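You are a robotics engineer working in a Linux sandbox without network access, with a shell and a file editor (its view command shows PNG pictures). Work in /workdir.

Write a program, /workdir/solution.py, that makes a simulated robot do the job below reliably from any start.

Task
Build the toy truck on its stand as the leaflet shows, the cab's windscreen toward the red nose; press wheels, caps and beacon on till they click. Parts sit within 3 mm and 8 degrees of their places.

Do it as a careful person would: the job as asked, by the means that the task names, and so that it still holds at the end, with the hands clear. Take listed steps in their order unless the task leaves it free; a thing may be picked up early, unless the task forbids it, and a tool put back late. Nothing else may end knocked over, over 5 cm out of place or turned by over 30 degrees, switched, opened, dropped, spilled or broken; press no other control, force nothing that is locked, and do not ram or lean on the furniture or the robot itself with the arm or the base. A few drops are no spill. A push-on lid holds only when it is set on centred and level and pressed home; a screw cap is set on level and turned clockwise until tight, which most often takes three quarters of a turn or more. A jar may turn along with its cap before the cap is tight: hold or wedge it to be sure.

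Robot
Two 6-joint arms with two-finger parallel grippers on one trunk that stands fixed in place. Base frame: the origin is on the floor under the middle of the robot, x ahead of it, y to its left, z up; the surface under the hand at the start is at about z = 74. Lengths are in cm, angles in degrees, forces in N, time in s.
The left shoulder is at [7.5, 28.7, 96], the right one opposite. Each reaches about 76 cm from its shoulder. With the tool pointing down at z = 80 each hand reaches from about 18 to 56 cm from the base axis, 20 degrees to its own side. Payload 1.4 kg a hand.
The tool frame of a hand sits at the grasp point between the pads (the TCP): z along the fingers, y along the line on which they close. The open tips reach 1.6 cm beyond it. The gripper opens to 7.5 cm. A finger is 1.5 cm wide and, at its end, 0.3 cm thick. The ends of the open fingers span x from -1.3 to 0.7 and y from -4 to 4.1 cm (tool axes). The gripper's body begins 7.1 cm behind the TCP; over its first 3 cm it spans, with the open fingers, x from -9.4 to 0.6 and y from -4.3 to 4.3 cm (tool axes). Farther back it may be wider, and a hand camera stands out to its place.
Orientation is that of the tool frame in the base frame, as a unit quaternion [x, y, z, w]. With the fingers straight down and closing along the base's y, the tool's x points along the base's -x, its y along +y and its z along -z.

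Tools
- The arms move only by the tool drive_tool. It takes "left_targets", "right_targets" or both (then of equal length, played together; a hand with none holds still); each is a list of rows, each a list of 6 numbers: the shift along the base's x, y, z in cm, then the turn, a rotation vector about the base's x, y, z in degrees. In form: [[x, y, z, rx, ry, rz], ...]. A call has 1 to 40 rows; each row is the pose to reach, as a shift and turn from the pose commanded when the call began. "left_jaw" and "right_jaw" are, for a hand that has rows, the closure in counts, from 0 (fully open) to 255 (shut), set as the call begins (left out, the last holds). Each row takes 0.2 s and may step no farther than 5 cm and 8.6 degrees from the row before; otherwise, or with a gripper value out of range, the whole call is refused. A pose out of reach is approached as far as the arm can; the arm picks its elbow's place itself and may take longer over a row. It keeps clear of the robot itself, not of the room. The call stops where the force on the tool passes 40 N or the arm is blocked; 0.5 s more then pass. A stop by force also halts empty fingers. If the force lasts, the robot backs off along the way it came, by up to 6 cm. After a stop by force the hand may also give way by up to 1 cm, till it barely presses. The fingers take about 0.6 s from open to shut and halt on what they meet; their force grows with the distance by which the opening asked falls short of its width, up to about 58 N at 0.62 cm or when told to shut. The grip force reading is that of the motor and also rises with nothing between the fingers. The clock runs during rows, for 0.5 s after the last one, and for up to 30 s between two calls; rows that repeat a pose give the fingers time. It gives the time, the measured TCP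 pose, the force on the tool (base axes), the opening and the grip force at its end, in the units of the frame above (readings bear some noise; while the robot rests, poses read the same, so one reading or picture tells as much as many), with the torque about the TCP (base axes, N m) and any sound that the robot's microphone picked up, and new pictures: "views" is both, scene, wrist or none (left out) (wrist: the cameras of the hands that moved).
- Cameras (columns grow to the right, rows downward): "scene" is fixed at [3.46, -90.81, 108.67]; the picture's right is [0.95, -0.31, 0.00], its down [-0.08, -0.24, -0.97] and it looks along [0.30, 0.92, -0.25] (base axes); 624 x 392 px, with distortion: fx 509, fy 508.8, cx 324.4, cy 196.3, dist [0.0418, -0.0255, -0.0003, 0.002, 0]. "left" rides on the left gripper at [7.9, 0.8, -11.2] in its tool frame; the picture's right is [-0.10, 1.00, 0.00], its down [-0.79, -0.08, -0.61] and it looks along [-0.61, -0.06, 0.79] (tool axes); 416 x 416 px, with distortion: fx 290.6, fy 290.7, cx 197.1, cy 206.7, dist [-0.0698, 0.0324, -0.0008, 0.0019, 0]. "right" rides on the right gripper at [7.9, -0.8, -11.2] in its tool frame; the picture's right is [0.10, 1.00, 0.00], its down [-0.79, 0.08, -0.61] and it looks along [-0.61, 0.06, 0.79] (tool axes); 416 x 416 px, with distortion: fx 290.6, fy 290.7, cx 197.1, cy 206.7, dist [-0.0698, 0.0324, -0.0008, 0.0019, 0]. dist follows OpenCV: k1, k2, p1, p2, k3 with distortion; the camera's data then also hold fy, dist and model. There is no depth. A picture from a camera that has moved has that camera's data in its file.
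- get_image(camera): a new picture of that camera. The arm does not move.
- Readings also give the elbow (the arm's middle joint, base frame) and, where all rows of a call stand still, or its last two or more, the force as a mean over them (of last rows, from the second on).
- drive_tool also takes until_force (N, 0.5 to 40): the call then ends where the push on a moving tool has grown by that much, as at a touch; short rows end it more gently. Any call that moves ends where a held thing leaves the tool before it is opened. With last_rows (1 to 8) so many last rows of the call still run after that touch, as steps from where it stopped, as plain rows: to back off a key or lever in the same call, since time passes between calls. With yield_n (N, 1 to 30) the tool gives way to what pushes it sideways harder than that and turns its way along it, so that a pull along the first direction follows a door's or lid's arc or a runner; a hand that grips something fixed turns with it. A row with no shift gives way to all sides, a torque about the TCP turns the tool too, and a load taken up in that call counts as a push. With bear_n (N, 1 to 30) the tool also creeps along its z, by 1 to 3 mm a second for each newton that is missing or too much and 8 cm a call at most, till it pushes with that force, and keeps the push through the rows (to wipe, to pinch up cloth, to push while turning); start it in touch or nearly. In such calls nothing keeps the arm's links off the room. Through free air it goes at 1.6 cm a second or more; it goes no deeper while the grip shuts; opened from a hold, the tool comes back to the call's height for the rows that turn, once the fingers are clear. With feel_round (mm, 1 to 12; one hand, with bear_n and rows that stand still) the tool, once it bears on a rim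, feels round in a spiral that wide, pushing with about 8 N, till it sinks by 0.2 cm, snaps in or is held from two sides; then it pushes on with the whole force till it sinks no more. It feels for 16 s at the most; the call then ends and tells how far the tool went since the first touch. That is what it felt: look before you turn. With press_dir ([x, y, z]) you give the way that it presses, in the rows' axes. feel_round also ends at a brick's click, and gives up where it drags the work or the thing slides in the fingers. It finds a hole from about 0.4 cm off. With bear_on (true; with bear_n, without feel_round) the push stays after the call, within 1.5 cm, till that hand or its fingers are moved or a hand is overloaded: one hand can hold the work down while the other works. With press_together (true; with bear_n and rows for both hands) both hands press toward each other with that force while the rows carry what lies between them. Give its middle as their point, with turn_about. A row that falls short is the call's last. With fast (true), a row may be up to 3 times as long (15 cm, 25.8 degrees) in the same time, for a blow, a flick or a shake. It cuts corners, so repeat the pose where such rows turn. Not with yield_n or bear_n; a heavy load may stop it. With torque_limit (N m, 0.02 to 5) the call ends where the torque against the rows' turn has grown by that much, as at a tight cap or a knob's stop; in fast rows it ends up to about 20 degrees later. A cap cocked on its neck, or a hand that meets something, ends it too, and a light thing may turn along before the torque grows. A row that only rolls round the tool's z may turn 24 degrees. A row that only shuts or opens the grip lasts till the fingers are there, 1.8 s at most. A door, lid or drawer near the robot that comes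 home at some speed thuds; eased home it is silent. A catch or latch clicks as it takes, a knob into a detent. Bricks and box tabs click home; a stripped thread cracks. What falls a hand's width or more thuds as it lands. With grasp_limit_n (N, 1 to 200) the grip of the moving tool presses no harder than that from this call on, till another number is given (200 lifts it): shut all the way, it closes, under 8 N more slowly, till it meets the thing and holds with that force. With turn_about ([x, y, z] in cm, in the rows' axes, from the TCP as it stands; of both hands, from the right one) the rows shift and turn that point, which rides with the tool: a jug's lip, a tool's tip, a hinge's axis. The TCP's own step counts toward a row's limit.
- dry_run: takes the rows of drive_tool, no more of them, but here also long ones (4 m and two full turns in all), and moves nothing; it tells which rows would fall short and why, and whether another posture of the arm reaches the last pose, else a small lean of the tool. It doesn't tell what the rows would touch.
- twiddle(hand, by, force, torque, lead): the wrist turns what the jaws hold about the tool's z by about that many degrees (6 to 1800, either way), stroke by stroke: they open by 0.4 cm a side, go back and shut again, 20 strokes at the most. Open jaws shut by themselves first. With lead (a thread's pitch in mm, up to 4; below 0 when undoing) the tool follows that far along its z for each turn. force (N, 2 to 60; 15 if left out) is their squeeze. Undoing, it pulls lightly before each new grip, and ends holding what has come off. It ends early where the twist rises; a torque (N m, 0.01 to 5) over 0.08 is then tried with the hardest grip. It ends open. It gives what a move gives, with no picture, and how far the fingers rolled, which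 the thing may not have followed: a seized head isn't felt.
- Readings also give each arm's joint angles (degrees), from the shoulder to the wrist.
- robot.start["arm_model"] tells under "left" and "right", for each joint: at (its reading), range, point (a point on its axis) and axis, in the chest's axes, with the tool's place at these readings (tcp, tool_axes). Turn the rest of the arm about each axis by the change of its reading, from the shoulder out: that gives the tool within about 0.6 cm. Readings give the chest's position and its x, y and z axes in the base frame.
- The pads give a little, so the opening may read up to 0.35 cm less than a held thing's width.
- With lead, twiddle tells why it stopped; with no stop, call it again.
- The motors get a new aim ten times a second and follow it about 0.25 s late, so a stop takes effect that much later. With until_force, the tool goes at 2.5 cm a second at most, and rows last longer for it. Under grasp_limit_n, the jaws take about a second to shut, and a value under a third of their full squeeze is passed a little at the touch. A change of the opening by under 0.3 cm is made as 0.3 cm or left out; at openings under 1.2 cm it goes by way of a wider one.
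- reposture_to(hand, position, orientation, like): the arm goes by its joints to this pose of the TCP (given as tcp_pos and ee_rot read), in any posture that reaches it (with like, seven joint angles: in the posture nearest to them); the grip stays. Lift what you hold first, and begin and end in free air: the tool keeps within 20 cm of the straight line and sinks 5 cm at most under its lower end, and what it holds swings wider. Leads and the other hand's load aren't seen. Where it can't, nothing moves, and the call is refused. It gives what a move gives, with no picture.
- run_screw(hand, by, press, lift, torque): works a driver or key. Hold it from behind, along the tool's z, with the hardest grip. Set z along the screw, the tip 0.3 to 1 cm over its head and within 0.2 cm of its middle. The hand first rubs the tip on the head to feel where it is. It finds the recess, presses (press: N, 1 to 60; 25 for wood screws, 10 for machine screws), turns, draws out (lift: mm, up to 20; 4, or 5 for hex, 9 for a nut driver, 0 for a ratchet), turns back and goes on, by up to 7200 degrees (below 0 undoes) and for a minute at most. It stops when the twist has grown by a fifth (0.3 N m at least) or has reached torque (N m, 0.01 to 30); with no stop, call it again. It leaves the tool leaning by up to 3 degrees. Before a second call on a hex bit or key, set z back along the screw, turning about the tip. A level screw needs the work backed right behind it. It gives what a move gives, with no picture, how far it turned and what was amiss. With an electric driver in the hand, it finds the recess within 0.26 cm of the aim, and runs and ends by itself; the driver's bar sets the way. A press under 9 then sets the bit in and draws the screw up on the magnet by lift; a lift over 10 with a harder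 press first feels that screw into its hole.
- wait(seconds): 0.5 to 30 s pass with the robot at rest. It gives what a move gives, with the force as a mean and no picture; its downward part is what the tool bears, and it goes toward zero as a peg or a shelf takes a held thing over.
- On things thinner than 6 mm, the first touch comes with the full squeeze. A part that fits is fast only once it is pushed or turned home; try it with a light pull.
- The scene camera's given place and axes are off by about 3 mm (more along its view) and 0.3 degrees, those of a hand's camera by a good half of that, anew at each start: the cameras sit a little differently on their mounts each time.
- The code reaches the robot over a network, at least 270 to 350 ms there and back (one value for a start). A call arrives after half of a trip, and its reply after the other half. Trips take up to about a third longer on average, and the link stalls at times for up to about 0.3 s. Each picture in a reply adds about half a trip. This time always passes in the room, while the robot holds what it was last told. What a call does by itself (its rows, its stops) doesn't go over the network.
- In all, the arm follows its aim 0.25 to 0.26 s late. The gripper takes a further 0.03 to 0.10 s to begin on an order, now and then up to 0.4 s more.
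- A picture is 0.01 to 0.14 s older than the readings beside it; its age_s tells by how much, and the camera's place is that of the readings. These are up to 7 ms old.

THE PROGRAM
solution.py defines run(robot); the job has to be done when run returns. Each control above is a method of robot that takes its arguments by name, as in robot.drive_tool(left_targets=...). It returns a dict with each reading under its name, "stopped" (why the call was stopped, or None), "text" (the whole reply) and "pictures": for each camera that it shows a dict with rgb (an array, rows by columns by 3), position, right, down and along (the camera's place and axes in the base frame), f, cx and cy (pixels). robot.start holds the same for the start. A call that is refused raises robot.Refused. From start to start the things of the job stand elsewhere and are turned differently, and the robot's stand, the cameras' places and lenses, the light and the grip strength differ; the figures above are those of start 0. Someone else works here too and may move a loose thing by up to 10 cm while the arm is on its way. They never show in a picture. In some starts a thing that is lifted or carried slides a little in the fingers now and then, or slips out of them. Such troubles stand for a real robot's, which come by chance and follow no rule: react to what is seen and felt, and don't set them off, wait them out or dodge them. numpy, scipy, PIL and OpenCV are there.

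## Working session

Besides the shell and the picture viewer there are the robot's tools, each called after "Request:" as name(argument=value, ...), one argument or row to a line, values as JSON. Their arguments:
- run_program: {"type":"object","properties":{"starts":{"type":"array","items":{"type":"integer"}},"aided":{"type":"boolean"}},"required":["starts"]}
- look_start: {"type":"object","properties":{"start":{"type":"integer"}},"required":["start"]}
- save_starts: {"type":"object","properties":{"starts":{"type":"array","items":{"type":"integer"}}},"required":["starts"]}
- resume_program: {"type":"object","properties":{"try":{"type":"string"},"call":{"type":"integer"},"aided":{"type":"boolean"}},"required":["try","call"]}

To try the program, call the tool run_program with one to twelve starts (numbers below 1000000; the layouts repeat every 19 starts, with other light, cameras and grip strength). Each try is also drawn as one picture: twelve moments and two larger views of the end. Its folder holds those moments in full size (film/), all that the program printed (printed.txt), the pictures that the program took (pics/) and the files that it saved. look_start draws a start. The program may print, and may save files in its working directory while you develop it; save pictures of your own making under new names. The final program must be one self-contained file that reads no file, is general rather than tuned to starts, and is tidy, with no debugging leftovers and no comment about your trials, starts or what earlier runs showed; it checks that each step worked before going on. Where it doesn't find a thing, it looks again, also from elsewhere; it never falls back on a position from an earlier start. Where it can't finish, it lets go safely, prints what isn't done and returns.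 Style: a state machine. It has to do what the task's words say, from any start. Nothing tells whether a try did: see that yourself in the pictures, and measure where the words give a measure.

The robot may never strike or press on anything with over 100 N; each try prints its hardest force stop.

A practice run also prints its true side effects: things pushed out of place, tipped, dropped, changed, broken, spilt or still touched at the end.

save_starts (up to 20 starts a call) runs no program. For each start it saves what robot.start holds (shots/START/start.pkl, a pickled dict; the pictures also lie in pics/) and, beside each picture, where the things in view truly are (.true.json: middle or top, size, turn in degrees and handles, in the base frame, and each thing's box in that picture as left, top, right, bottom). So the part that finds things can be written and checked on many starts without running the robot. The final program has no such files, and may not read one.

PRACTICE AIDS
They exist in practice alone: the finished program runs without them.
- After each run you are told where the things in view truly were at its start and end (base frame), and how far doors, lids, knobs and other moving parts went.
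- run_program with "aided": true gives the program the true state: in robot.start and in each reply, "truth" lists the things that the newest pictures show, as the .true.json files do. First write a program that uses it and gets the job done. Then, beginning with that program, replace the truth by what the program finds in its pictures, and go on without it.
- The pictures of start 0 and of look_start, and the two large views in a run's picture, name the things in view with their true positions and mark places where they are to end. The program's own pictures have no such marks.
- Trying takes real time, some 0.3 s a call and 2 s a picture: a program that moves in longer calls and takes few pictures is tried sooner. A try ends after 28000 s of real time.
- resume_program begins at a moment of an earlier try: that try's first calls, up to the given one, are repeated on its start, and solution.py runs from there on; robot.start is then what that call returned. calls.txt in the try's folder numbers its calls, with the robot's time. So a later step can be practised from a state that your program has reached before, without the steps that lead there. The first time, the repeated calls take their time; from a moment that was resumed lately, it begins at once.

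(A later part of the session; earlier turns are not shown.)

Request:
run_program(
  starts=[3,0,5,6,9,12,14,18,4,10,13,11],
  aided=true,
)

```text
start 3: the program ran to its end; ended at 1415 s after 462 calls; force stops 0; side effects: none; picture: runs/020_start3/film.png
truly, at the start (base frame, cm): drive motor middle [46.8, 33.3, 76.7], turned 156.0 degrees; drive motor middle [45.2, 17.8, 76.7], turned -173.0 degrees; drive motor middle [41.0, 39.1, 75.6], turned 28.0 degrees; drive motor middle [29.1, 20.9, 76.7], turned -98.0 degrees; spacer middle [44.9, -23.4, 76.2], turned -4.0 degrees; spacer middle [43.7, -19.7, 76.2], turned -149.0 degrees; spacer middle [33.0, -34.2, 75.1], turned 130.0 degrees; spacer middle [25.7, -29.5, 76.2], turned -63.0 degrees; truck deck middle [24.0, 1.5, 76.6], turned -91.0 degrees; truck cab middle [33.0, -19.7, 77.3], turned 115.0 degrees; battery pack middle [47.9, -11.1, 75.9], turned -66.0 degrees; bottle cap wheel middle [24.2, 38.6, 74.8], turned 0.0 degrees; bottle cap wheel middle [22.4, 16.2, 75.9], turned 75.0 degrees; bottle cap wheel middle [31.1, 34.4, 75.9], turned -70.0 degrees; bottle cap wheel middle [21.1, 31.4, 75.9], turned -26.0 degrees; post cap middle [36.0, -14.0, 75.8], turned 86.0 degrees
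truly, at the end (base frame, cm): drive motor middle [34.7, -2.5, 78.2], turned 89.0 degrees; drive motor middle [41.3, 5.7, 78.2], turned -91.0 degrees; drive motor middle [41.2, -2.7, 78.2], turned 89.0 degrees; drive motor middle [34.7, 5.7, 78.2], turned -91.0 degrees; spacer middle [36.0, -6.8, 78.2], turned -10.0 degrees; spacer middle [39.7, -6.9, 78.2], turned -74.0 degrees; truck deck middle [38.0, 1.6, 79.9], turned -91.0 degrees; truck cab middle [37.9, -3.0, 82.0], turned -91.0 degrees; battery pack middle [38.0, 5.2, 80.6], turned -91.0 degrees; bottle cap wheel middle [33.1, -4.5, 78.2], turned 89.0 degrees; bottle cap wheel middle [42.7, -4.7, 78.2], turned -91.0 degrees; bottle cap wheel middle [33.3, 7.8, 78.2], turned -91.0 degrees; post cap middle [39.8, -6.9, 80.5], turned 91.0 degrees; post cap middle [36.2, 10.0, 80.5], turned -65.0 degrees; post cap middle [36.0, -6.8, 80.5], turned 7.0 degrees; post cap middle [40.0, 9.9, 80.5], turned -139.0 degrees
Setback: the wheel is not to be seen clearly.
calls 462 real 1810 cpu 185

start 0: the program ran to its end; ended at 2785 s after 900 calls; force stops 0; side effects: truck battery is still touched; picture: runs/020_start0/film.png
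truly, at the start (base frame, cm): drive motor middle [36.8, 27.0, 76.7], turned -163.0 degrees; drive motor middle [45.0, 12.2, 76.7], turned 100.0 degrees; drive motor middle [55.2, 33.3, 75.6], turned 73.0 degrees; drive motor middle [50.2, 14.5, 76.7], turned -85.0 degrees; spacer middle [21.6, -25.3, 74.6], turned 93.0 degrees; spacer middle [23.7, -21.1, 76.2], turned 123.0 degrees; spacer middle [41.7, -39.2, 75.1], turned 164.0 degrees; spacer middle [42.7, -28.6, 76.2], turned -95.0 degrees; truck deck middle [29.0, -3.5, 76.6], turned -91.0 degrees; truck cab middle [48.2, -35.5, 77.3], turned 166.0 degrees; battery pack middle [31.9, -18.9, 75.9], turned 12.0 degrees; bottle cap wheel middle [26.7, 21.5, 75.9], turned -105.0 degrees; bottle cap wheel middle [24.2, 11.0, 75.9], turned 102.0 degrees; bottle cap wheel middle [36.5, 34.7, 74.8], turned -60.0 degrees; bottle cap wheel middle [35.8, 16.0, 75.9], turned -90.0 degrees; post cap middle [55.7, -9.7, 74.9], turned 34.0 degrees
truly, at the end (base frame, cm): drive motor middle [39.8, 0.7, 78.2], turned -91.0 degrees; drive motor middle [46.2, -7.8, 78.2], turned 89.0 degrees; drive motor middle [39.7, -7.6, 78.2], turned 88.0 degrees; drive motor middle [46.4, 0.5, 78.2], turned -91.0 degrees; spacer middle [44.8, -12.0, 78.2], turned 57.0 degrees; spacer middle [41.0, -11.9, 78.2], turned -101.0 degrees; truck deck middle [43.1, -3.6, 79.9], turned -91.0 degrees; truck cab middle [48.2, -35.5, 77.3], turned 166.0 degrees; battery pack middle [29.5, -20.4, 76.0], turned 15.0 degrees; bottle cap wheel middle [38.4, 2.8, 78.2], turned 88.0 degrees; bottle cap wheel middle [47.7, -9.8, 78.2], turned -91.0 degrees; bottle cap wheel middle [38.1, -9.6, 78.2], turned -92.0 degrees; bottle cap wheel middle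 [48.0, 2.6, 78.2], turned -91.0 degrees; post cap middle [45.1, 4.8, 80.5], turned -67.0 degrees; post cap middle [41.3, 4.9, 80.5], turned 48.0 degrees; post cap middle [44.8, -11.9, 80.5], turned -53.0 degrees
Setback: the cap is not to be seen clearly.
Setback: the cap is not to be seen clearly.
Setback: the cap is not to be seen clearly.
Setback: the battery does not go in.
Setback: the battery does not go in.
Setback: the battery does not go in.
Setback: the battery slipped out of the fingers.
Setback: the battery slipped out of the fingers.
Setback: the battery does not go in.
Setback: the battery does not go in.
Setback: the battery does not go in.
Setback: the battery does not go in.
self.name, self.robot.get_image(camera=self.name)['pictures'][self.name])
                                              ~~~~~~~~~~~~~~~~~~~~^^^^^^^^^^^^^^^^^^
  File "solution.py", line 2930, in call
    if s.n>=s.limit or os.path.exists('/workdir/STOP'): raise RuntimeError('dev limit')
                                                        ^^^^^^^^^^^^^^^^^^^^^^^^^^^^^^^
RuntimeError: dev limit

calls 900 real 3203 cpu 397

start 5: the program ran to its end; ended at 1813 s after 575 calls; force stops 0; side effects: none; picture: runs/020_start5/film.png
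truly, at the start (base frame, cm): drive motor middle [49.8, 39.8, 75.6], turned -157.0 degrees; drive motor middle [46.6, 16.1, 76.7], turned -176.0 degrees; drive motor middle [40.2, 32.9, 76.7], turned -107.0 degrees; drive motor middle [60.3, 19.3, 76.7], turned 64.0 degrees; spacer middle [38.0, 13.9, 76.2], turned -69.0 degrees; spacer middle [35.6, -11.5, 76.2], turned 48.0 degrees; spacer middle [34.2, -29.1, 76.2], turned -142.0 degrees; spacer middle [38.8, -32.3, 76.2], turned 31.0 degrees; truck deck middle [39.0, 1.5, 76.6], turned -91.0 degrees; truck cab middle [51.7, -18.6, 77.3], turned -174.0 degrees; battery pack middle [44.9, -19.2, 75.9], turned 36.0 degrees; bottle cap wheel middle [33.0, 32.8, 75.7], turned 123.0 degrees; bottle cap wheel middle [35.1, 23.4, 75.9], turned -72.0 degrees; bottle cap wheel middle [49.6, 30.2, 75.9], turned -7.0 degrees; bottle cap wheel middle [45.8, 21.0, 75.9], turned -90.0 degrees; post cap middle [35.4, -19.6, 75.8], turned -67.0 degrees
truly, at the end (base frame, cm): drive motor middle [56.2, 5.7, 78.2], turned -90.0 degrees; drive motor middle [49.8, -2.6, 78.2], turned 90.0 degrees; drive motor middle [56.3, -2.6, 78.2], turned 91.0 degrees; drive motor middle [49.6, 5.7, 78.2], turned -90.0 degrees; spacer middle [54.9, -6.8, 78.2], turned 6.0 degrees; spacer middle [51.2, -6.9, 78.2], turned -80.0 degrees; truck deck middle [53.1, 1.6, 79.9], turned -90.0 degrees; truck cab middle [53.1, -3.0, 82.0], turned -90.0 degrees; battery pack middle [53.0, 5.2, 80.6], turned -90.0 degrees; bottle cap wheel middle [48.1, 7.8, 78.2], turned 90.0 degrees; bottle cap wheel middle [57.8, -4.6, 78.2], turned -89.0 degrees; bottle cap wheel middle [48.3, -4.6, 78.2], turned -90.0 degrees; bottle cap wheel middle [57.8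, 7.7, 78.2], turned -90.0 degrees; post cap middle [51.1, -6.9, 80.5], turned 119.0 degrees; post cap middle [51.0, 9.9, 80.5], turned -73.0 degrees; post cap middle [54.9, -6.8, 80.5], turned -105.0 degrees
Setback: the left hand cannot reach that far.
Setback: the cap does not line up with its place.
calls 575 real 2232 cpu 219

start 6: the program ran to its end; ended at 1210 s after 367 calls; force stops 0; side effects: none; picture: runs/020_start6/film.png
truly, at the start (base frame, cm): drive motor middle [63.1, 34.0, 76.7], turned -5.0 degrees; drive motor middle [57.8, 27.6, 76.7], turned 163.0 degrees; drive motor middle [60.5, 42.6, 76.2], turned 88.0 degrees; drive motor middle [37.5, 25.9, 76.7], turned 143.0 degrees; spacer middle [56.0, -11.4, 76.2], turned -157.0 degrees; spacer middle [34.7, -12.5, 76.2], turned 102.0 degrees; spacer middle [47.6, -27.3, 76.2], turned 14.0 degrees; spacer middle [40.2, -26.5, 76.2], turned -155.0 degrees; truck deck middle [39.0, 6.5, 76.6], turned -91.0 degrees; truck cab middle [48.8, -12.2, 77.3], turned -178.0 degrees; battery pack middle [59.0, -17.0, 75.9], turned -84.0 degrees; bottle cap wheel middle [37.3, 36.5, 75.9], turned 12.0 degrees; bottle cap wheel middle [38.4, 42.6, 74.8], turned 174.0 degrees; bottle cap wheel middle [47.3, 39.8, 75.9], turned -134.0 degrees; bottle cap wheel middle [45.8, 26.0, 75.9], turned -90.0 degrees; post cap middle [31.4, -15.5, 74.7], turned -73.0 degrees
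truly, at the end (base frame, cm): drive motor middle [56.4, 10.5, 78.2], turned -93.0 degrees; drive motor middle [49.5, 2.5, 78.2], turned 88.0 degrees; drive motor middle [56.1, 2.2, 78.2], turned 88.0 degrees; drive motor middle [49.9, 10.8, 78.2], turned -92.0 degrees; spacer middle [56.0, -11.4, 76.2], turned -157.0 degrees; spacer middle [34.7, -12.5, 76.2], turned 102.0 degrees; spacer middle [47.6, -27.3, 76.2], turned 14.0 degrees; spacer middle [40.2, -26.5, 76.2], turned -155.0 degrees; truck deck middle [39.0, 6.5, 76.6], turned -91.0 degrees; truck cab middle [48.8, -12.2, 77.3], turned -178.0 degrees; battery pack middle [59.0, -17.0, 75.9], turned -84.0 degrees; bottle cap wheel middle [37.3, 36.5, 75.9], turned 12.0 degrees; bottle cap wheel middle [38.4, 42.6, 74.8], turned 174.0 degrees; bottle cap wheel middle [46.9, 0.2, 75.9], turned 61.0 degrees; bottle cap wheel middle [48.5, 12.9, 78.2], turned 87.0 degrees; post cap middle [31.4, -15.5, 74.7], turned -73.0 degrees
Setback: the wheel did not click.
Setback: the wheel did not click.
Setback: the wheel did not click.
Setback: the wheel did not click.
Setback: the wheel did not click.
Setback: the wheel did not click.
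Setback: the wheel did not click.
Setback: the wheel did not click.
Setback: the wheel did not click.
Setback: the wheel did not click.
Setback: the wheel did not click.
Setback: the wheel did not click.
Not done: 3 of 4, wheel.
Not done: 4 of 4, spacer.
Not done: 1 of 1, deck.
Not done: 4 of 4, cap.
Not done: 1 of 1, battery.
Not done: 1 of 1, cab.
Not done: 1 of 1, beacon.
calls 367 real 1233 cpu 140

start 9: the program ran to its end; ended at 1432 s after 449 calls; force stops 0; side effects: none; picture: runs/020_start9/film.png
truly, at the start (base frame, cm): drive motor middle [61.8, 45.1, 75.6], turned 111.0 degrees; drive motor middle [58.8, 24.5, 76.7], turned -94.0 degrees; drive motor middle [50.0, 43.5, 76.0], turned 135.0 degrees; drive motor middle [66.1, 28.2, 76.7], turned 9.0 degrees; spacer middle [58.8, -10.3, 76.2], turned 51.0 degrees; spacer middle [49.8, -12.3, 76.2], turned 60.0 degrees; spacer middle [52.0, -33.0, 75.1], turned 11.0 degrees; spacer middle [51.3, -27.1, 76.2], turned 30.0 degrees; truck deck middle [44.0, 6.5, 76.6], turned -91.0 degrees; truck cab middle [64.6, -21.4, 77.3], turned -67.0 degrees; battery pack middle [64.1, -11.1, 75.9], turned 157.0 degrees; bottle cap wheel middle [51.3, 27.2, 75.9], turned 180.0 degrees; bottle cap wheel middle [42.5, 27.7, 75.9], turned 38.0 degrees; bottle cap wheel middle [50.8, 35.0, 75.9], turned -90.0 degrees; bottle cap wheel middle [57.6, 32.8, 75.9], turned 112.0 degrees; post cap middle [54.1, -12.3, 75.8], turned 120.0 degrees
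truly, at the end (base frame, cm): drive motor middle [54.9, 10.7, 78.2], turned -92.0 degrees; drive motor middle [54.5, 2.5, 78.2], turned 88.0 degrees; drive motor middle [60.3, 2.1, 79.2], turned 43.0 degrees; drive motor middle [61.4, 10.6, 78.2], turned -92.0 degrees; spacer middle [58.8, -10.3, 76.2], turned 51.0 degrees; spacer middle [49.8, -12.3, 76.2], turned 60.0 degrees; spacer middle [52.0, -33.0, 75.1], turned 11.0 degrees; spacer middle [51.3, -27.1, 76.2], turned 30.0 degrees; truck deck middle [44.0, 6.5, 76.6], turned -91.0 degrees; truck cab middle [64.6, -21.4, 77.3], turned -67.0 degrees; battery pack middle [64.1, -11.1, 75.9], turned 157.0 degrees; bottle cap wheel middle [63.0, 12.6, 78.2], turned 88.0 degrees; bottle cap wheel middle [53.4, 12.8, 78.2], turned -83.0 degrees; bottle cap wheel middle [64.1, -0.5, 77.2], turned -75.0 degrees; bottle cap wheel middle [53.0, 0.5, 78.2], turned -92.0 degrees; post cap middle [54.1, -12.3, 75.8], turned 120.0 degrees
Setback: the motor slipped out of the fingers.
Setback: the wheel does not line up with its place.
Setback: the motor may have left its place.
Setback: the motor may have left its place.
Setback: the right hand cannot reach that far.
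Setback: the right hand cannot reach that far.
Setback: the motor may have left its place.
Setback: the motor may have left its place.
Setback: the motor may have left its place.
Setback: the motor may have left its place.
Not done: 1 of 4, motor.
Not done: 1 of 4, wheel.
Not done: 4 of 4, spacer.
Not done: 1 of 1, deck.
Not done: 4 of 4, cap.
Not done: 1 of 1, battery.
Not done: 1 of 1, cab.
Not done: 1 of 1, beacon.
calls 449 real 1704 cpu 184

start 12: the program ran to its end; ended at 1591 s after 516 calls; force stops 0; side effects: none; picture: runs/020_start12/film.png
truly, at the start (base frame, cm): drive motor middle [60.3, 25.2, 75.6], turned 100.0 degrees; drive motor middle [31.7, 31.7, 75.6], turned -3.0 degrees; drive motor middle [50.0, 24.1, 76.7], turned -164.0 degrees; drive motor middle [55.8, 13.2, 76.7], turned 40.0 degrees; spacer middle [30.3, 8.2, 76.2], turned 134.0 degrees; spacer middle [54.8, -33.3, 76.2], turned 133.0 degrees; spacer middle [29.4, -42.4, 75.1], turned 133.0 degrees; spacer middle [41.5, -38.3, 75.1], turned 106.0 degrees; truck deck middle [34.0, -3.5, 76.6], turned -91.0 degrees; truck cab middle [50.3, -25.8, 77.3], turned 158.0 degrees; battery pack middle [54.7, -19.0, 75.9], turned 132.0 degrees; bottle cap wheel middle [32.9, 23.2, 75.9], turned -52.0 degrees; bottle cap wheel middle [29.2, 14.7, 75.9], turned -31.0 degrees; bottle cap wheel middle [49.9, 33.3, 74.8], turned 168.0 degrees; bottle cap wheel middle [40.7, 13.1, 75.9], turned -179.0 degrees; post cap middle [41.1, -19.1, 75.8], turned 28.0 degrees
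truly, at the end (base frame, cm): drive motor middle [51.3, -7.7, 78.2], turned 89.0 degrees; drive motor middle [44.6, -7.6, 78.2], turned 90.0 degrees; drive motor middle [44.7, 0.6, 78.2], turned -90.0 degrees; drive motor middle [51.3, 0.6, 78.2], turned -90.0 degrees; spacer middle [49.8, -11.9, 78.2], turned -60.0 degrees; spacer middle [46.1, -11.9, 78.2], turned 176.0 degrees; truck deck middle [48.0, -3.6, 79.9], turned -90.0 degrees; truck cab middle [48.0, -8.2, 82.0], turned -90.0 degrees; battery pack middle [48.1, 0.0, 80.6], turned 90.0 degrees; bottle cap wheel middle [43.2, 2.7, 78.2], turned -90.0 degrees; bottle cap wheel middle [52.8, 2.7, 78.2], turned 90.0 degrees; bottle cap wheel middle [52.7, -9.8, 78.2], turned -91.0 degrees; bottle cap wheel middle [43.1, -9.7, 78.2], turned -90.0 degrees; post cap middle [46.0, -11.9, 80.5], turned 94.0 degrees; post cap middle [49.9, 4.9, 80.5], turned -172.0 degrees; post cap middle [46.1, 4.9, 80.5], turned -179.0 degrees
Setback: the spacer is not to be seen clearly.
calls 516 real 1950 cpu 211

start 14: the program ran to its end; ended at 2040 s after 646 calls; force stops 0; side effects: none; picture: runs/020_start14/film.png
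truly, at the start (base frame, cm): drive motor middle [46.0, 26.6, 76.4], turned 94.0 degrees; drive motor middle [47.2, 13.0, 76.7], turned -117.0 degrees; drive motor middle [54.3, 27.7, 76.2], turned 107.0 degrees; drive motor middle [55.8, 15.6, 76.7], turned -78.0 degrees; spacer middle [27.5, -33.6, 75.1], turned 2.0 degrees; spacer middle [53.0, -38.9, 76.2], turned 124.0 degrees; spacer middle [41.1, -44.3, 75.1], turned -42.0 degrees; spacer middle [37.9, -43.2, 75.1], turned 63.0 degrees; truck deck middle [34.0, -8.5, 76.6], turned -91.0 degrees; truck cab middle [40.9, -24.8, 77.3], turned -83.0 degrees; battery pack middle [54.0, -32.0, 75.9], turned -84.0 degrees; bottle cap wheel middle [29.6, 21.1, 75.9], turned 41.0 degrees; bottle cap wheel middle [30.7, 10.0, 75.9], turned 20.0 degrees; bottle cap wheel middle [36.6, 27.4, 75.4], turned 110.0 degrees; bottle cap wheel middle [40.7, 15.5, 75.9], turned -17.0 degrees; post cap middle [33.3, 3.4, 75.8], turned 110.0 degrees
truly, at the end (base frame, cm): drive motor middle [44.6, -4.4, 78.2], turned -88.0 degrees; drive motor middle [51.2, -4.3, 78.2], turned -88.0 degrees; drive motor middle [51.4, -12.6, 78.2], turned 92.0 degrees; drive motor middle [44.8, -12.7, 78.2], turned 91.0 degrees; truck deck middle [48.0, -8.5, 79.9], turned -89.0 degrees; truck cab middle [48.1, -13.1, 82.0], turned -89.0 degrees; battery pack middle [47.9, -5.0, 80.6], turned -89.0 degrees; bottle cap wheel middle [43.3, -14.8, 78.2], turned -89.0 degrees; bottle cap wheel middle [43.1, -2.4, 78.2], turned -88.0 degrees; bottle cap wheel middle [52.7, -2.2, 78.2], turned 92.0 degrees; bottle cap wheel middle [52.9, -14.6, 78.2], turned -88.0 degrees; post cap middle [49.7, -0.1, 80.5], turned 148.0 degrees; post cap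 middle [45.9, -0.1, 80.5], turned -176.0 degrees; red plug middle [51.9, 37.6, 74.6], turned -1.0 degrees; red lead middle [54.0, 45.8, 74.3]; red plug middle [56.1, 37.6, 74.6], turned -179.0 degrees
Setback: the wheel is not to be seen clearly.
Setback: the wheel does not go in.
Setback: the right hand cannot reach that far.
Setback: the cap is not to be seen clearly.
Setback: the cap does not line up with its place.
Setback: the cab does not sit in its place.
calls 646 real 2462 cpu 260

start 18: the program ran to its end; ended at 1152 s after 309 calls; force stops 0; side effects: none; picture: runs/020_start18/film.png
truly, at the start (base frame, cm): drive motor middle [33.7, 29.5, 75.6], turned 28.0 degrees; drive motor middle [43.9, 9.5, 76.7], turned -94.0 degrees; drive motor middle [56.6, 19.0, 75.6], turned -54.0 degrees; drive motor middle [50.2, 9.5, 76.7], turned -85.0 degrees; spacer middle [53.4, -18.4, 76.2], turned -18.0 degrees; spacer middle [41.4, -31.8, 76.2], turned 21.0 degrees; spacer middle [23.9, -44.8, 75.1], turned -9.0 degrees; truck deck middle [29.0, -8.5, 76.6], turned -91.0 degrees; truck cab middle [39.5, -24.1, 77.3], turned 65.0 degrees; battery pack middle [28.4, -27.0, 75.9], turned -68.0 degrees; bottle cap wheel middle [27.8, 21.9, 75.9], turned 98.0 degrees; bottle cap wheel middle [38.4, 7.1, 75.9], turned 173.0 degrees; bottle cap wheel middle [49.1, 29.6, 74.8], turned 177.0 degrees; bottle cap wheel middle [37.9, 16.8, 75.9], turned 127.0 degrees; post cap middle [48.4, -27.5, 75.8], turned 3.0 degrees; post cap middle [41.9, -43.6, 74.7], turned -160.0 degrees
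truly, at the end (base frame, cm): drive motor middle [46.3, -12.6, 78.2], turned 90.0 degrees; drive motor middle [46.3, -4.3, 78.2], turned -90.0 degrees; drive motor middle [56.6, 19.0, 75.6], turned -54.0 degrees; drive motor middle [39.7, -12.6, 78.2], turned 90.0 degrees; spacer middle [53.4, -18.4, 76.2], turned -18.0 degrees; spacer middle [41.4, -31.8, 76.2], turned 21.0 degrees; spacer middle [23.9, -44.8, 75.1], turned -9.0 degrees; truck deck middle [29.0, -8.5, 76.6], turned -91.0 degrees; truck cab middle [39.5, -24.1, 77.3], turned 65.0 degrees; battery pack middle [28.4, -27.0, 75.9], turned -68.0 degrees; bottle cap wheel middle [27.8, 21.9, 75.9], turned 98.0 degrees; bottle cap wheel middle [38.4, 7.1, 75.9], turned 173.0 degrees; bottle cap wheel middle [49.1, 29.6, 74.8], turned 177.0 degrees; bottle cap wheel middle [37.9, 16.8, 75.9], turned 127.0 degrees; post cap middle [48.4, -27.5, 75.8], turned 3.0 degrees; post cap middle [41.9, -43.6, 74.7], turned -160.0 degrees
Not done: 1 of 4, motor.
Not done: 4 of 4, wheel.
Not done: 4 of 4, spacer.
Not done: 1 of 1, deck.
Not done: 4 of 4, cap.
Not done: 1 of 1, battery.
Not done: 1 of 1, cab.
Not done: 1 of 1, beacon.
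calls 309 real 977 cpu 125

start 4: the program ran to its end; ended at 2080 s after 658 calls; force stops 0; side effects: none; picture: runs/020_start4/film.png
truly, at the start (base frame, cm): drive motor middle [38.0, 28.0, 75.6], turned -156.0 degrees; drive motor middle [45.2, 6.1, 76.7], turned 92.0 degrees; drive motor middle [49.1, 19.9, 76.7], turned 117.0 degrees; drive motor middle [50.3, 9.3, 76.7], turned -118.0 degrees; spacer middle [24.4, -23.9, 76.2], turned -177.0 degrees; spacer middle [47.7, -40.2, 76.2], turned -101.0 degrees; spacer middle [27.3, -44.4, 75.1], turned -34.0 degrees; spacer middle [27.7, -34.8, 76.2], turned -86.0 degrees; truck deck middle [29.0, -8.5, 76.6], turned -91.0 degrees; truck cab middle [49.6, -24.8, 77.3], turned 150.0 degrees; battery pack middle [49.0, -32.0, 75.9], turned -84.0 degrees; bottle cap wheel middle [28.0, 20.0, 75.9], turned -90.0 degrees; bottle cap wheel middle [24.5, 28.0, 74.8], turned 38.0 degrees; bottle cap wheel middle [34.4, 19.3, 75.9], turned -57.0 degrees; bottle cap wheel middle [38.0, 10.0, 75.9], turned 28.0 degrees; post cap middle [22.2, -31.3, 74.6], turned -90.0 degrees
truly, at the end (base frame, cm): drive motor middle [39.6, -4.4, 78.2], turned -89.0 degrees; drive motor middle [39.8, -12.7, 78.2], turned 92.0 degrees; drive motor middle [46.4, -12.5, 78.2], turned 92.0 degrees; spacer middle [45.2, -16.8, 78.2], turned -99.0 degrees; spacer middle [44.6, -0.1, 78.2], turned 62.0 degrees; spacer middle [41.4, -16.9, 78.2], turned -76.0 degrees; truck deck middle [42.9, -8.4, 79.9], turned -88.0 degrees; truck cab middle [43.1, -13.0, 82.0], turned 92.0 degrees; battery pack middle [42.8, -4.8, 80.6], turned -88.0 degrees; bottle cap wheel middle [38.0, -2.4, 78.2], turned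 -89.0 degrees; bottle cap wheel middle [48.0, -14.5, 78.2], turned 92.0 degrees; bottle cap wheel middle [38.4, -14.9, 78.2], turned -88.0 degrees; post cap middle [41.4, -16.9, 80.5], turned -156.0 degrees; post cap middle [45.2, -16.8, 80.5], turned 91.0 degrees; post cap middle [40.8, -0.1, 80.5], turned 100.0 degrees; post cap middle [44.6, 0.0, 80.5], turned 15.0 degrees
Setback: the wheel does not line up with its place.
Setback: the spacer does not line up with its place.
Setback: the spacer does not line up with its place.
Setback: the cap did not click.
Setback: the cap does not sit in its place.
calls 658 real 2437 cpu 266

start 10: the program ran to its end; ended at 1805 s after 583 calls; force stops 0; side effects: none; picture: runs/020_start10/film.png
truly, at the start (base frame, cm): drive motor middle [56.1, 21.7, 75.1], turned -100.0 degrees; drive motor middle [31.8, 5.2, 76.7], turned -170.0 degrees; drive motor middle [44.6, 18.9, 76.7], turned -6.0 degrees; drive motor middle [50.2, 9.5, 76.7], turned -85.0 degrees; spacer middle [28.0, -27.9, 76.2], turned 56.0 degrees; spacer middle [22.1, -20.1, 74.6], turned 78.0 degrees; spacer middle [44.5, -32.1, 76.2], turned -23.0 degrees; spacer middle [28.1, -35.7, 76.2], turned 77.0 degrees; truck deck middle [29.0, -8.5, 76.6], turned -91.0 degrees; truck cab middle [49.5, -31.1, 77.3], turned 110.0 degrees; battery pack middle [47.5, -37.5, 75.9], turned 164.0 degrees; bottle cap wheel middle [23.0, 21.5, 75.8], turned -34.0 degrees; bottle cap wheel middle [28.0, 11.0, 75.9], turned -90.0 degrees; bottle cap wheel middle [46.6, 28.5, 74.8], turned 69.0 degrees; bottle cap wheel middle [35.7, 18.1, 75.9], turned 124.0 degrees; post cap middle [55.1, -14.9, 74.6], turned 83.0 degrees
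truly, at the end (base frame, cm): drive motor middle [39.8, -12.7, 78.2], turned 90.0 degrees; drive motor middle [46.4, -4.4, 78.2], turned -90.0 degrees; drive motor middle [46.3, -12.7, 78.2], turned 90.0 degrees; drive motor middle [39.8, -4.4, 78.2], turned -90.0 degrees; spacer middle [44.9, -16.9, 78.2], turned 52.0 degrees; spacer middle [45.0, -0.1, 78.2], turned 98.0 degrees; spacer middle [41.1, -16.9, 78.2], turned -122.0 degrees; spacer middle [41.2, -0.2, 78.2], turned 55.0 degrees; truck deck middle [43.0, -8.5, 79.9], turned -90.0 degrees; truck cab middle [49.5, -31.1, 77.3], turned 110.0 degrees; battery pack middle [47.5, -37.5, 75.9], turned 164.0 degrees; bottle cap wheel middle [38.3, -14.8, 78.2], turned 90.0 degrees; bottle cap wheel middle [47.8, -14.7, 78.2], turned 90.0 degrees; bottle cap wheel middle [38.3, -2.3, 78.2], turned -90.0 degrees; bottle cap wheel middle [47.9, -2.3, 78.2], turned -90.0 degrees; post cap middle [35.7, -20.1, 75.7], turned 165.0 degrees
Setback: the right hand cannot reach that far.
Setback: the right hand cannot reach that far.
Setback: the cap did not click.
Setback: the cap did not click.
Setback: the cap did not click.
Setback: the cap did not click.
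Setback: the cap did not click.
Setback: the cap did not click.
Setback: the cap did not click.
Setback: the cap did not click.
Setback: the cap did not click.
Setback: the cap did not click.
Setback: the cap did not click.
Setback: the cap did not click.
Not done: 2 of 4, cap.
Not done: 1 of 1, battery.
Not done: 1 of 1, cab.
Not done: 1 of 1, beacon.
calls 583 real 2115 cpu 247

start 13: the program ran to its end; ended at 1681 s after 537 calls; force stops 0; side effects: none; picture: runs/020_start13/film.png
truly, at the start (base frame, cm): drive motor middle [60.7, 34.1, 75.6], turned -88.0 degrees; drive motor middle [50.9, 22.5, 76.7], turned 158.0 degrees; drive motor middle [62.7, 40.5, 75.1], turned 56.0 degrees; drive motor middle [32.0, 25.7, 76.7], turned -154.0 degrees; spacer middle [32.0, 19.2, 76.2], turned -157.0 degrees; spacer middle [27.8, -10.2, 75.1], turned 139.0 degrees; spacer middle [31.1, -32.0, 75.1], turned -126.0 degrees; spacer middle [43.9, -25.8, 76.2], turned -146.0 degrees; truck deck middle [34.0, 6.5, 76.6], turned -91.0 degrees; truck cab middle [42.6, -13.8, 77.3], turned -98.0 degrees; battery pack middle [53.7, -10.5, 75.9], turned -105.0 degrees; bottle cap wheel middle [31.3, 40.9, 75.8], turned -76.0 degrees; bottle cap wheel middle [34.3, 33.8, 75.9], turned 77.0 degrees; bottle cap wheel middle [44.0, 37.8, 75.9], turned -60.0 degrees; bottle cap wheel middle [41.5, 29.5, 75.9], turned 8.0 degrees; post cap middle [27.2, -7.4, 74.6], turned -87.0 degrees
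truly, at the end (base frame, cm): drive motor middle [44.7, 2.4, 78.2], turned 90.0 degrees; drive motor middle [44.7, 10.7, 78.2], turned -90.0 degrees; drive motor middle [51.3, 10.7, 78.2], turned -91.0 degrees; truck deck middle [48.0, 6.5, 79.9], turned -90.0 degrees; truck cab middle [48.0, 1.9, 82.0], turned -91.0 degrees; battery pack middle [48.1, 10.1, 80.6], turned 90.0 degrees; bottle cap wheel middle [52.8, 0.3, 78.2], turned 89.0 degrees; bottle cap wheel middle [52.8, 12.7, 78.2], turned 89.0 degrees; bottle cap wheel middle [43.2, 0.3, 78.2], turned -90.0 degrees; bottle cap wheel middle [43.2, 12.7, 78.2], turned -90.0 degrees; post cap middle [49.9, 14.9, 80.5], turned -84.0 degrees; post cap middle [46.1, 14.9, 80.5], turned 62.0 degrees; post cap middle [46.0, -1.9, 80.5], turned 158.0 degrees; post cap middle [49.8, -1.9, 80.5], turned 122.0 degrees; beacon middle [48.0, 1.9, 84.2], turned 29.0 degrees; red plug middle [51.9, 52.6, 74.6], turned -1.0 degrees
calls 537 real 2180 cpu 225

start 11: the program ran to its end; ended at 1714 s after 531 calls; force stops 0; side effects: none; picture: runs/020_start11/film.png
truly, at the start (base frame, cm): drive motor middle [49.5, 43.7, 76.1], turned -82.0 degrees; drive motor middle [53.8, 24.5, 76.7], turned -94.0 degrees; drive motor middle [45.9, 35.0, 76.7], turned -75.0 degrees; drive motor middle [60.2, 24.5, 76.7], turned -85.0 degrees; spacer middle [34.7, -6.0, 76.2], turned -18.0 degrees; spacer middle [38.2, -8.8, 76.2], turned -73.0 degrees; spacer middle [40.5, -19.4, 76.2], turned -84.0 degrees; spacer middle [47.1, -21.7, 76.2], turned -18.0 degrees; truck deck middle [39.0, 6.5, 76.6], turned -91.0 degrees; truck cab middle [57.7, -23.7, 77.3], turned 22.0 degrees; battery pack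 middle [44.4, -12.6, 75.9], turned -29.0 degrees; bottle cap wheel middle [35.2, 40.4, 75.9], turned 92.0 degrees; bottle cap wheel middle [32.8, 27.5, 75.7], turned 18.0 degrees; bottle cap wheel middle [52.2, 35.3, 75.9], turned -116.0 degrees; bottle cap wheel middle [47.3, 21.3, 75.9], turned -40.0 degrees; post cap middle [58.1, -11.7, 75.8], turned -141.0 degrees
truly, at the end (base frame, cm): drive motor middle [49.7, 2.4, 78.2], turned 89.0 degrees; drive motor middle [56.2, 2.3, 78.2], turned 90.0 degrees; drive motor middle [49.8, 10.7, 78.2], turned -91.0 degrees; drive motor middle [56.3, 10.6, 78.2], turned -91.0 degrees; truck deck middle [53.0, 6.6, 79.9], turned -91.0 degrees; truck cab middle [53.0, 2.0, 82.0], turned -90.0 degrees; battery pack middle [53.1, 10.2, 80.6], turned 89.0 degrees; bottle cap wheel middle [48.2, 0.4, 78.2], turned -91.0 degrees; bottle cap wheel middle [48.3, 12.8, 78.2], turned 90.0 degrees; bottle cap wheel middle [57.8, 12.7, 78.2], turned -91.0 degrees; bottle cap wheel middle [57.7, 0.3, 78.2], turned 90.0 degrees; post cap middle [51.0, -1.9, 80.5], turned 100.0 degrees; post cap middle [51.2, 14.9, 80.5], turned 68.0 degrees; post cap middle [55.0, 14.9, 80.5], turned 175.0 degrees; post cap middle [54.8, -1.9, 80.5], turned -9.0 degrees; beacon middle [53.0, 2.0, 84.2], turned -140.0 degrees
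Setback: the left hand cannot reach that far.
calls 531 real 2188 cpu 216
```

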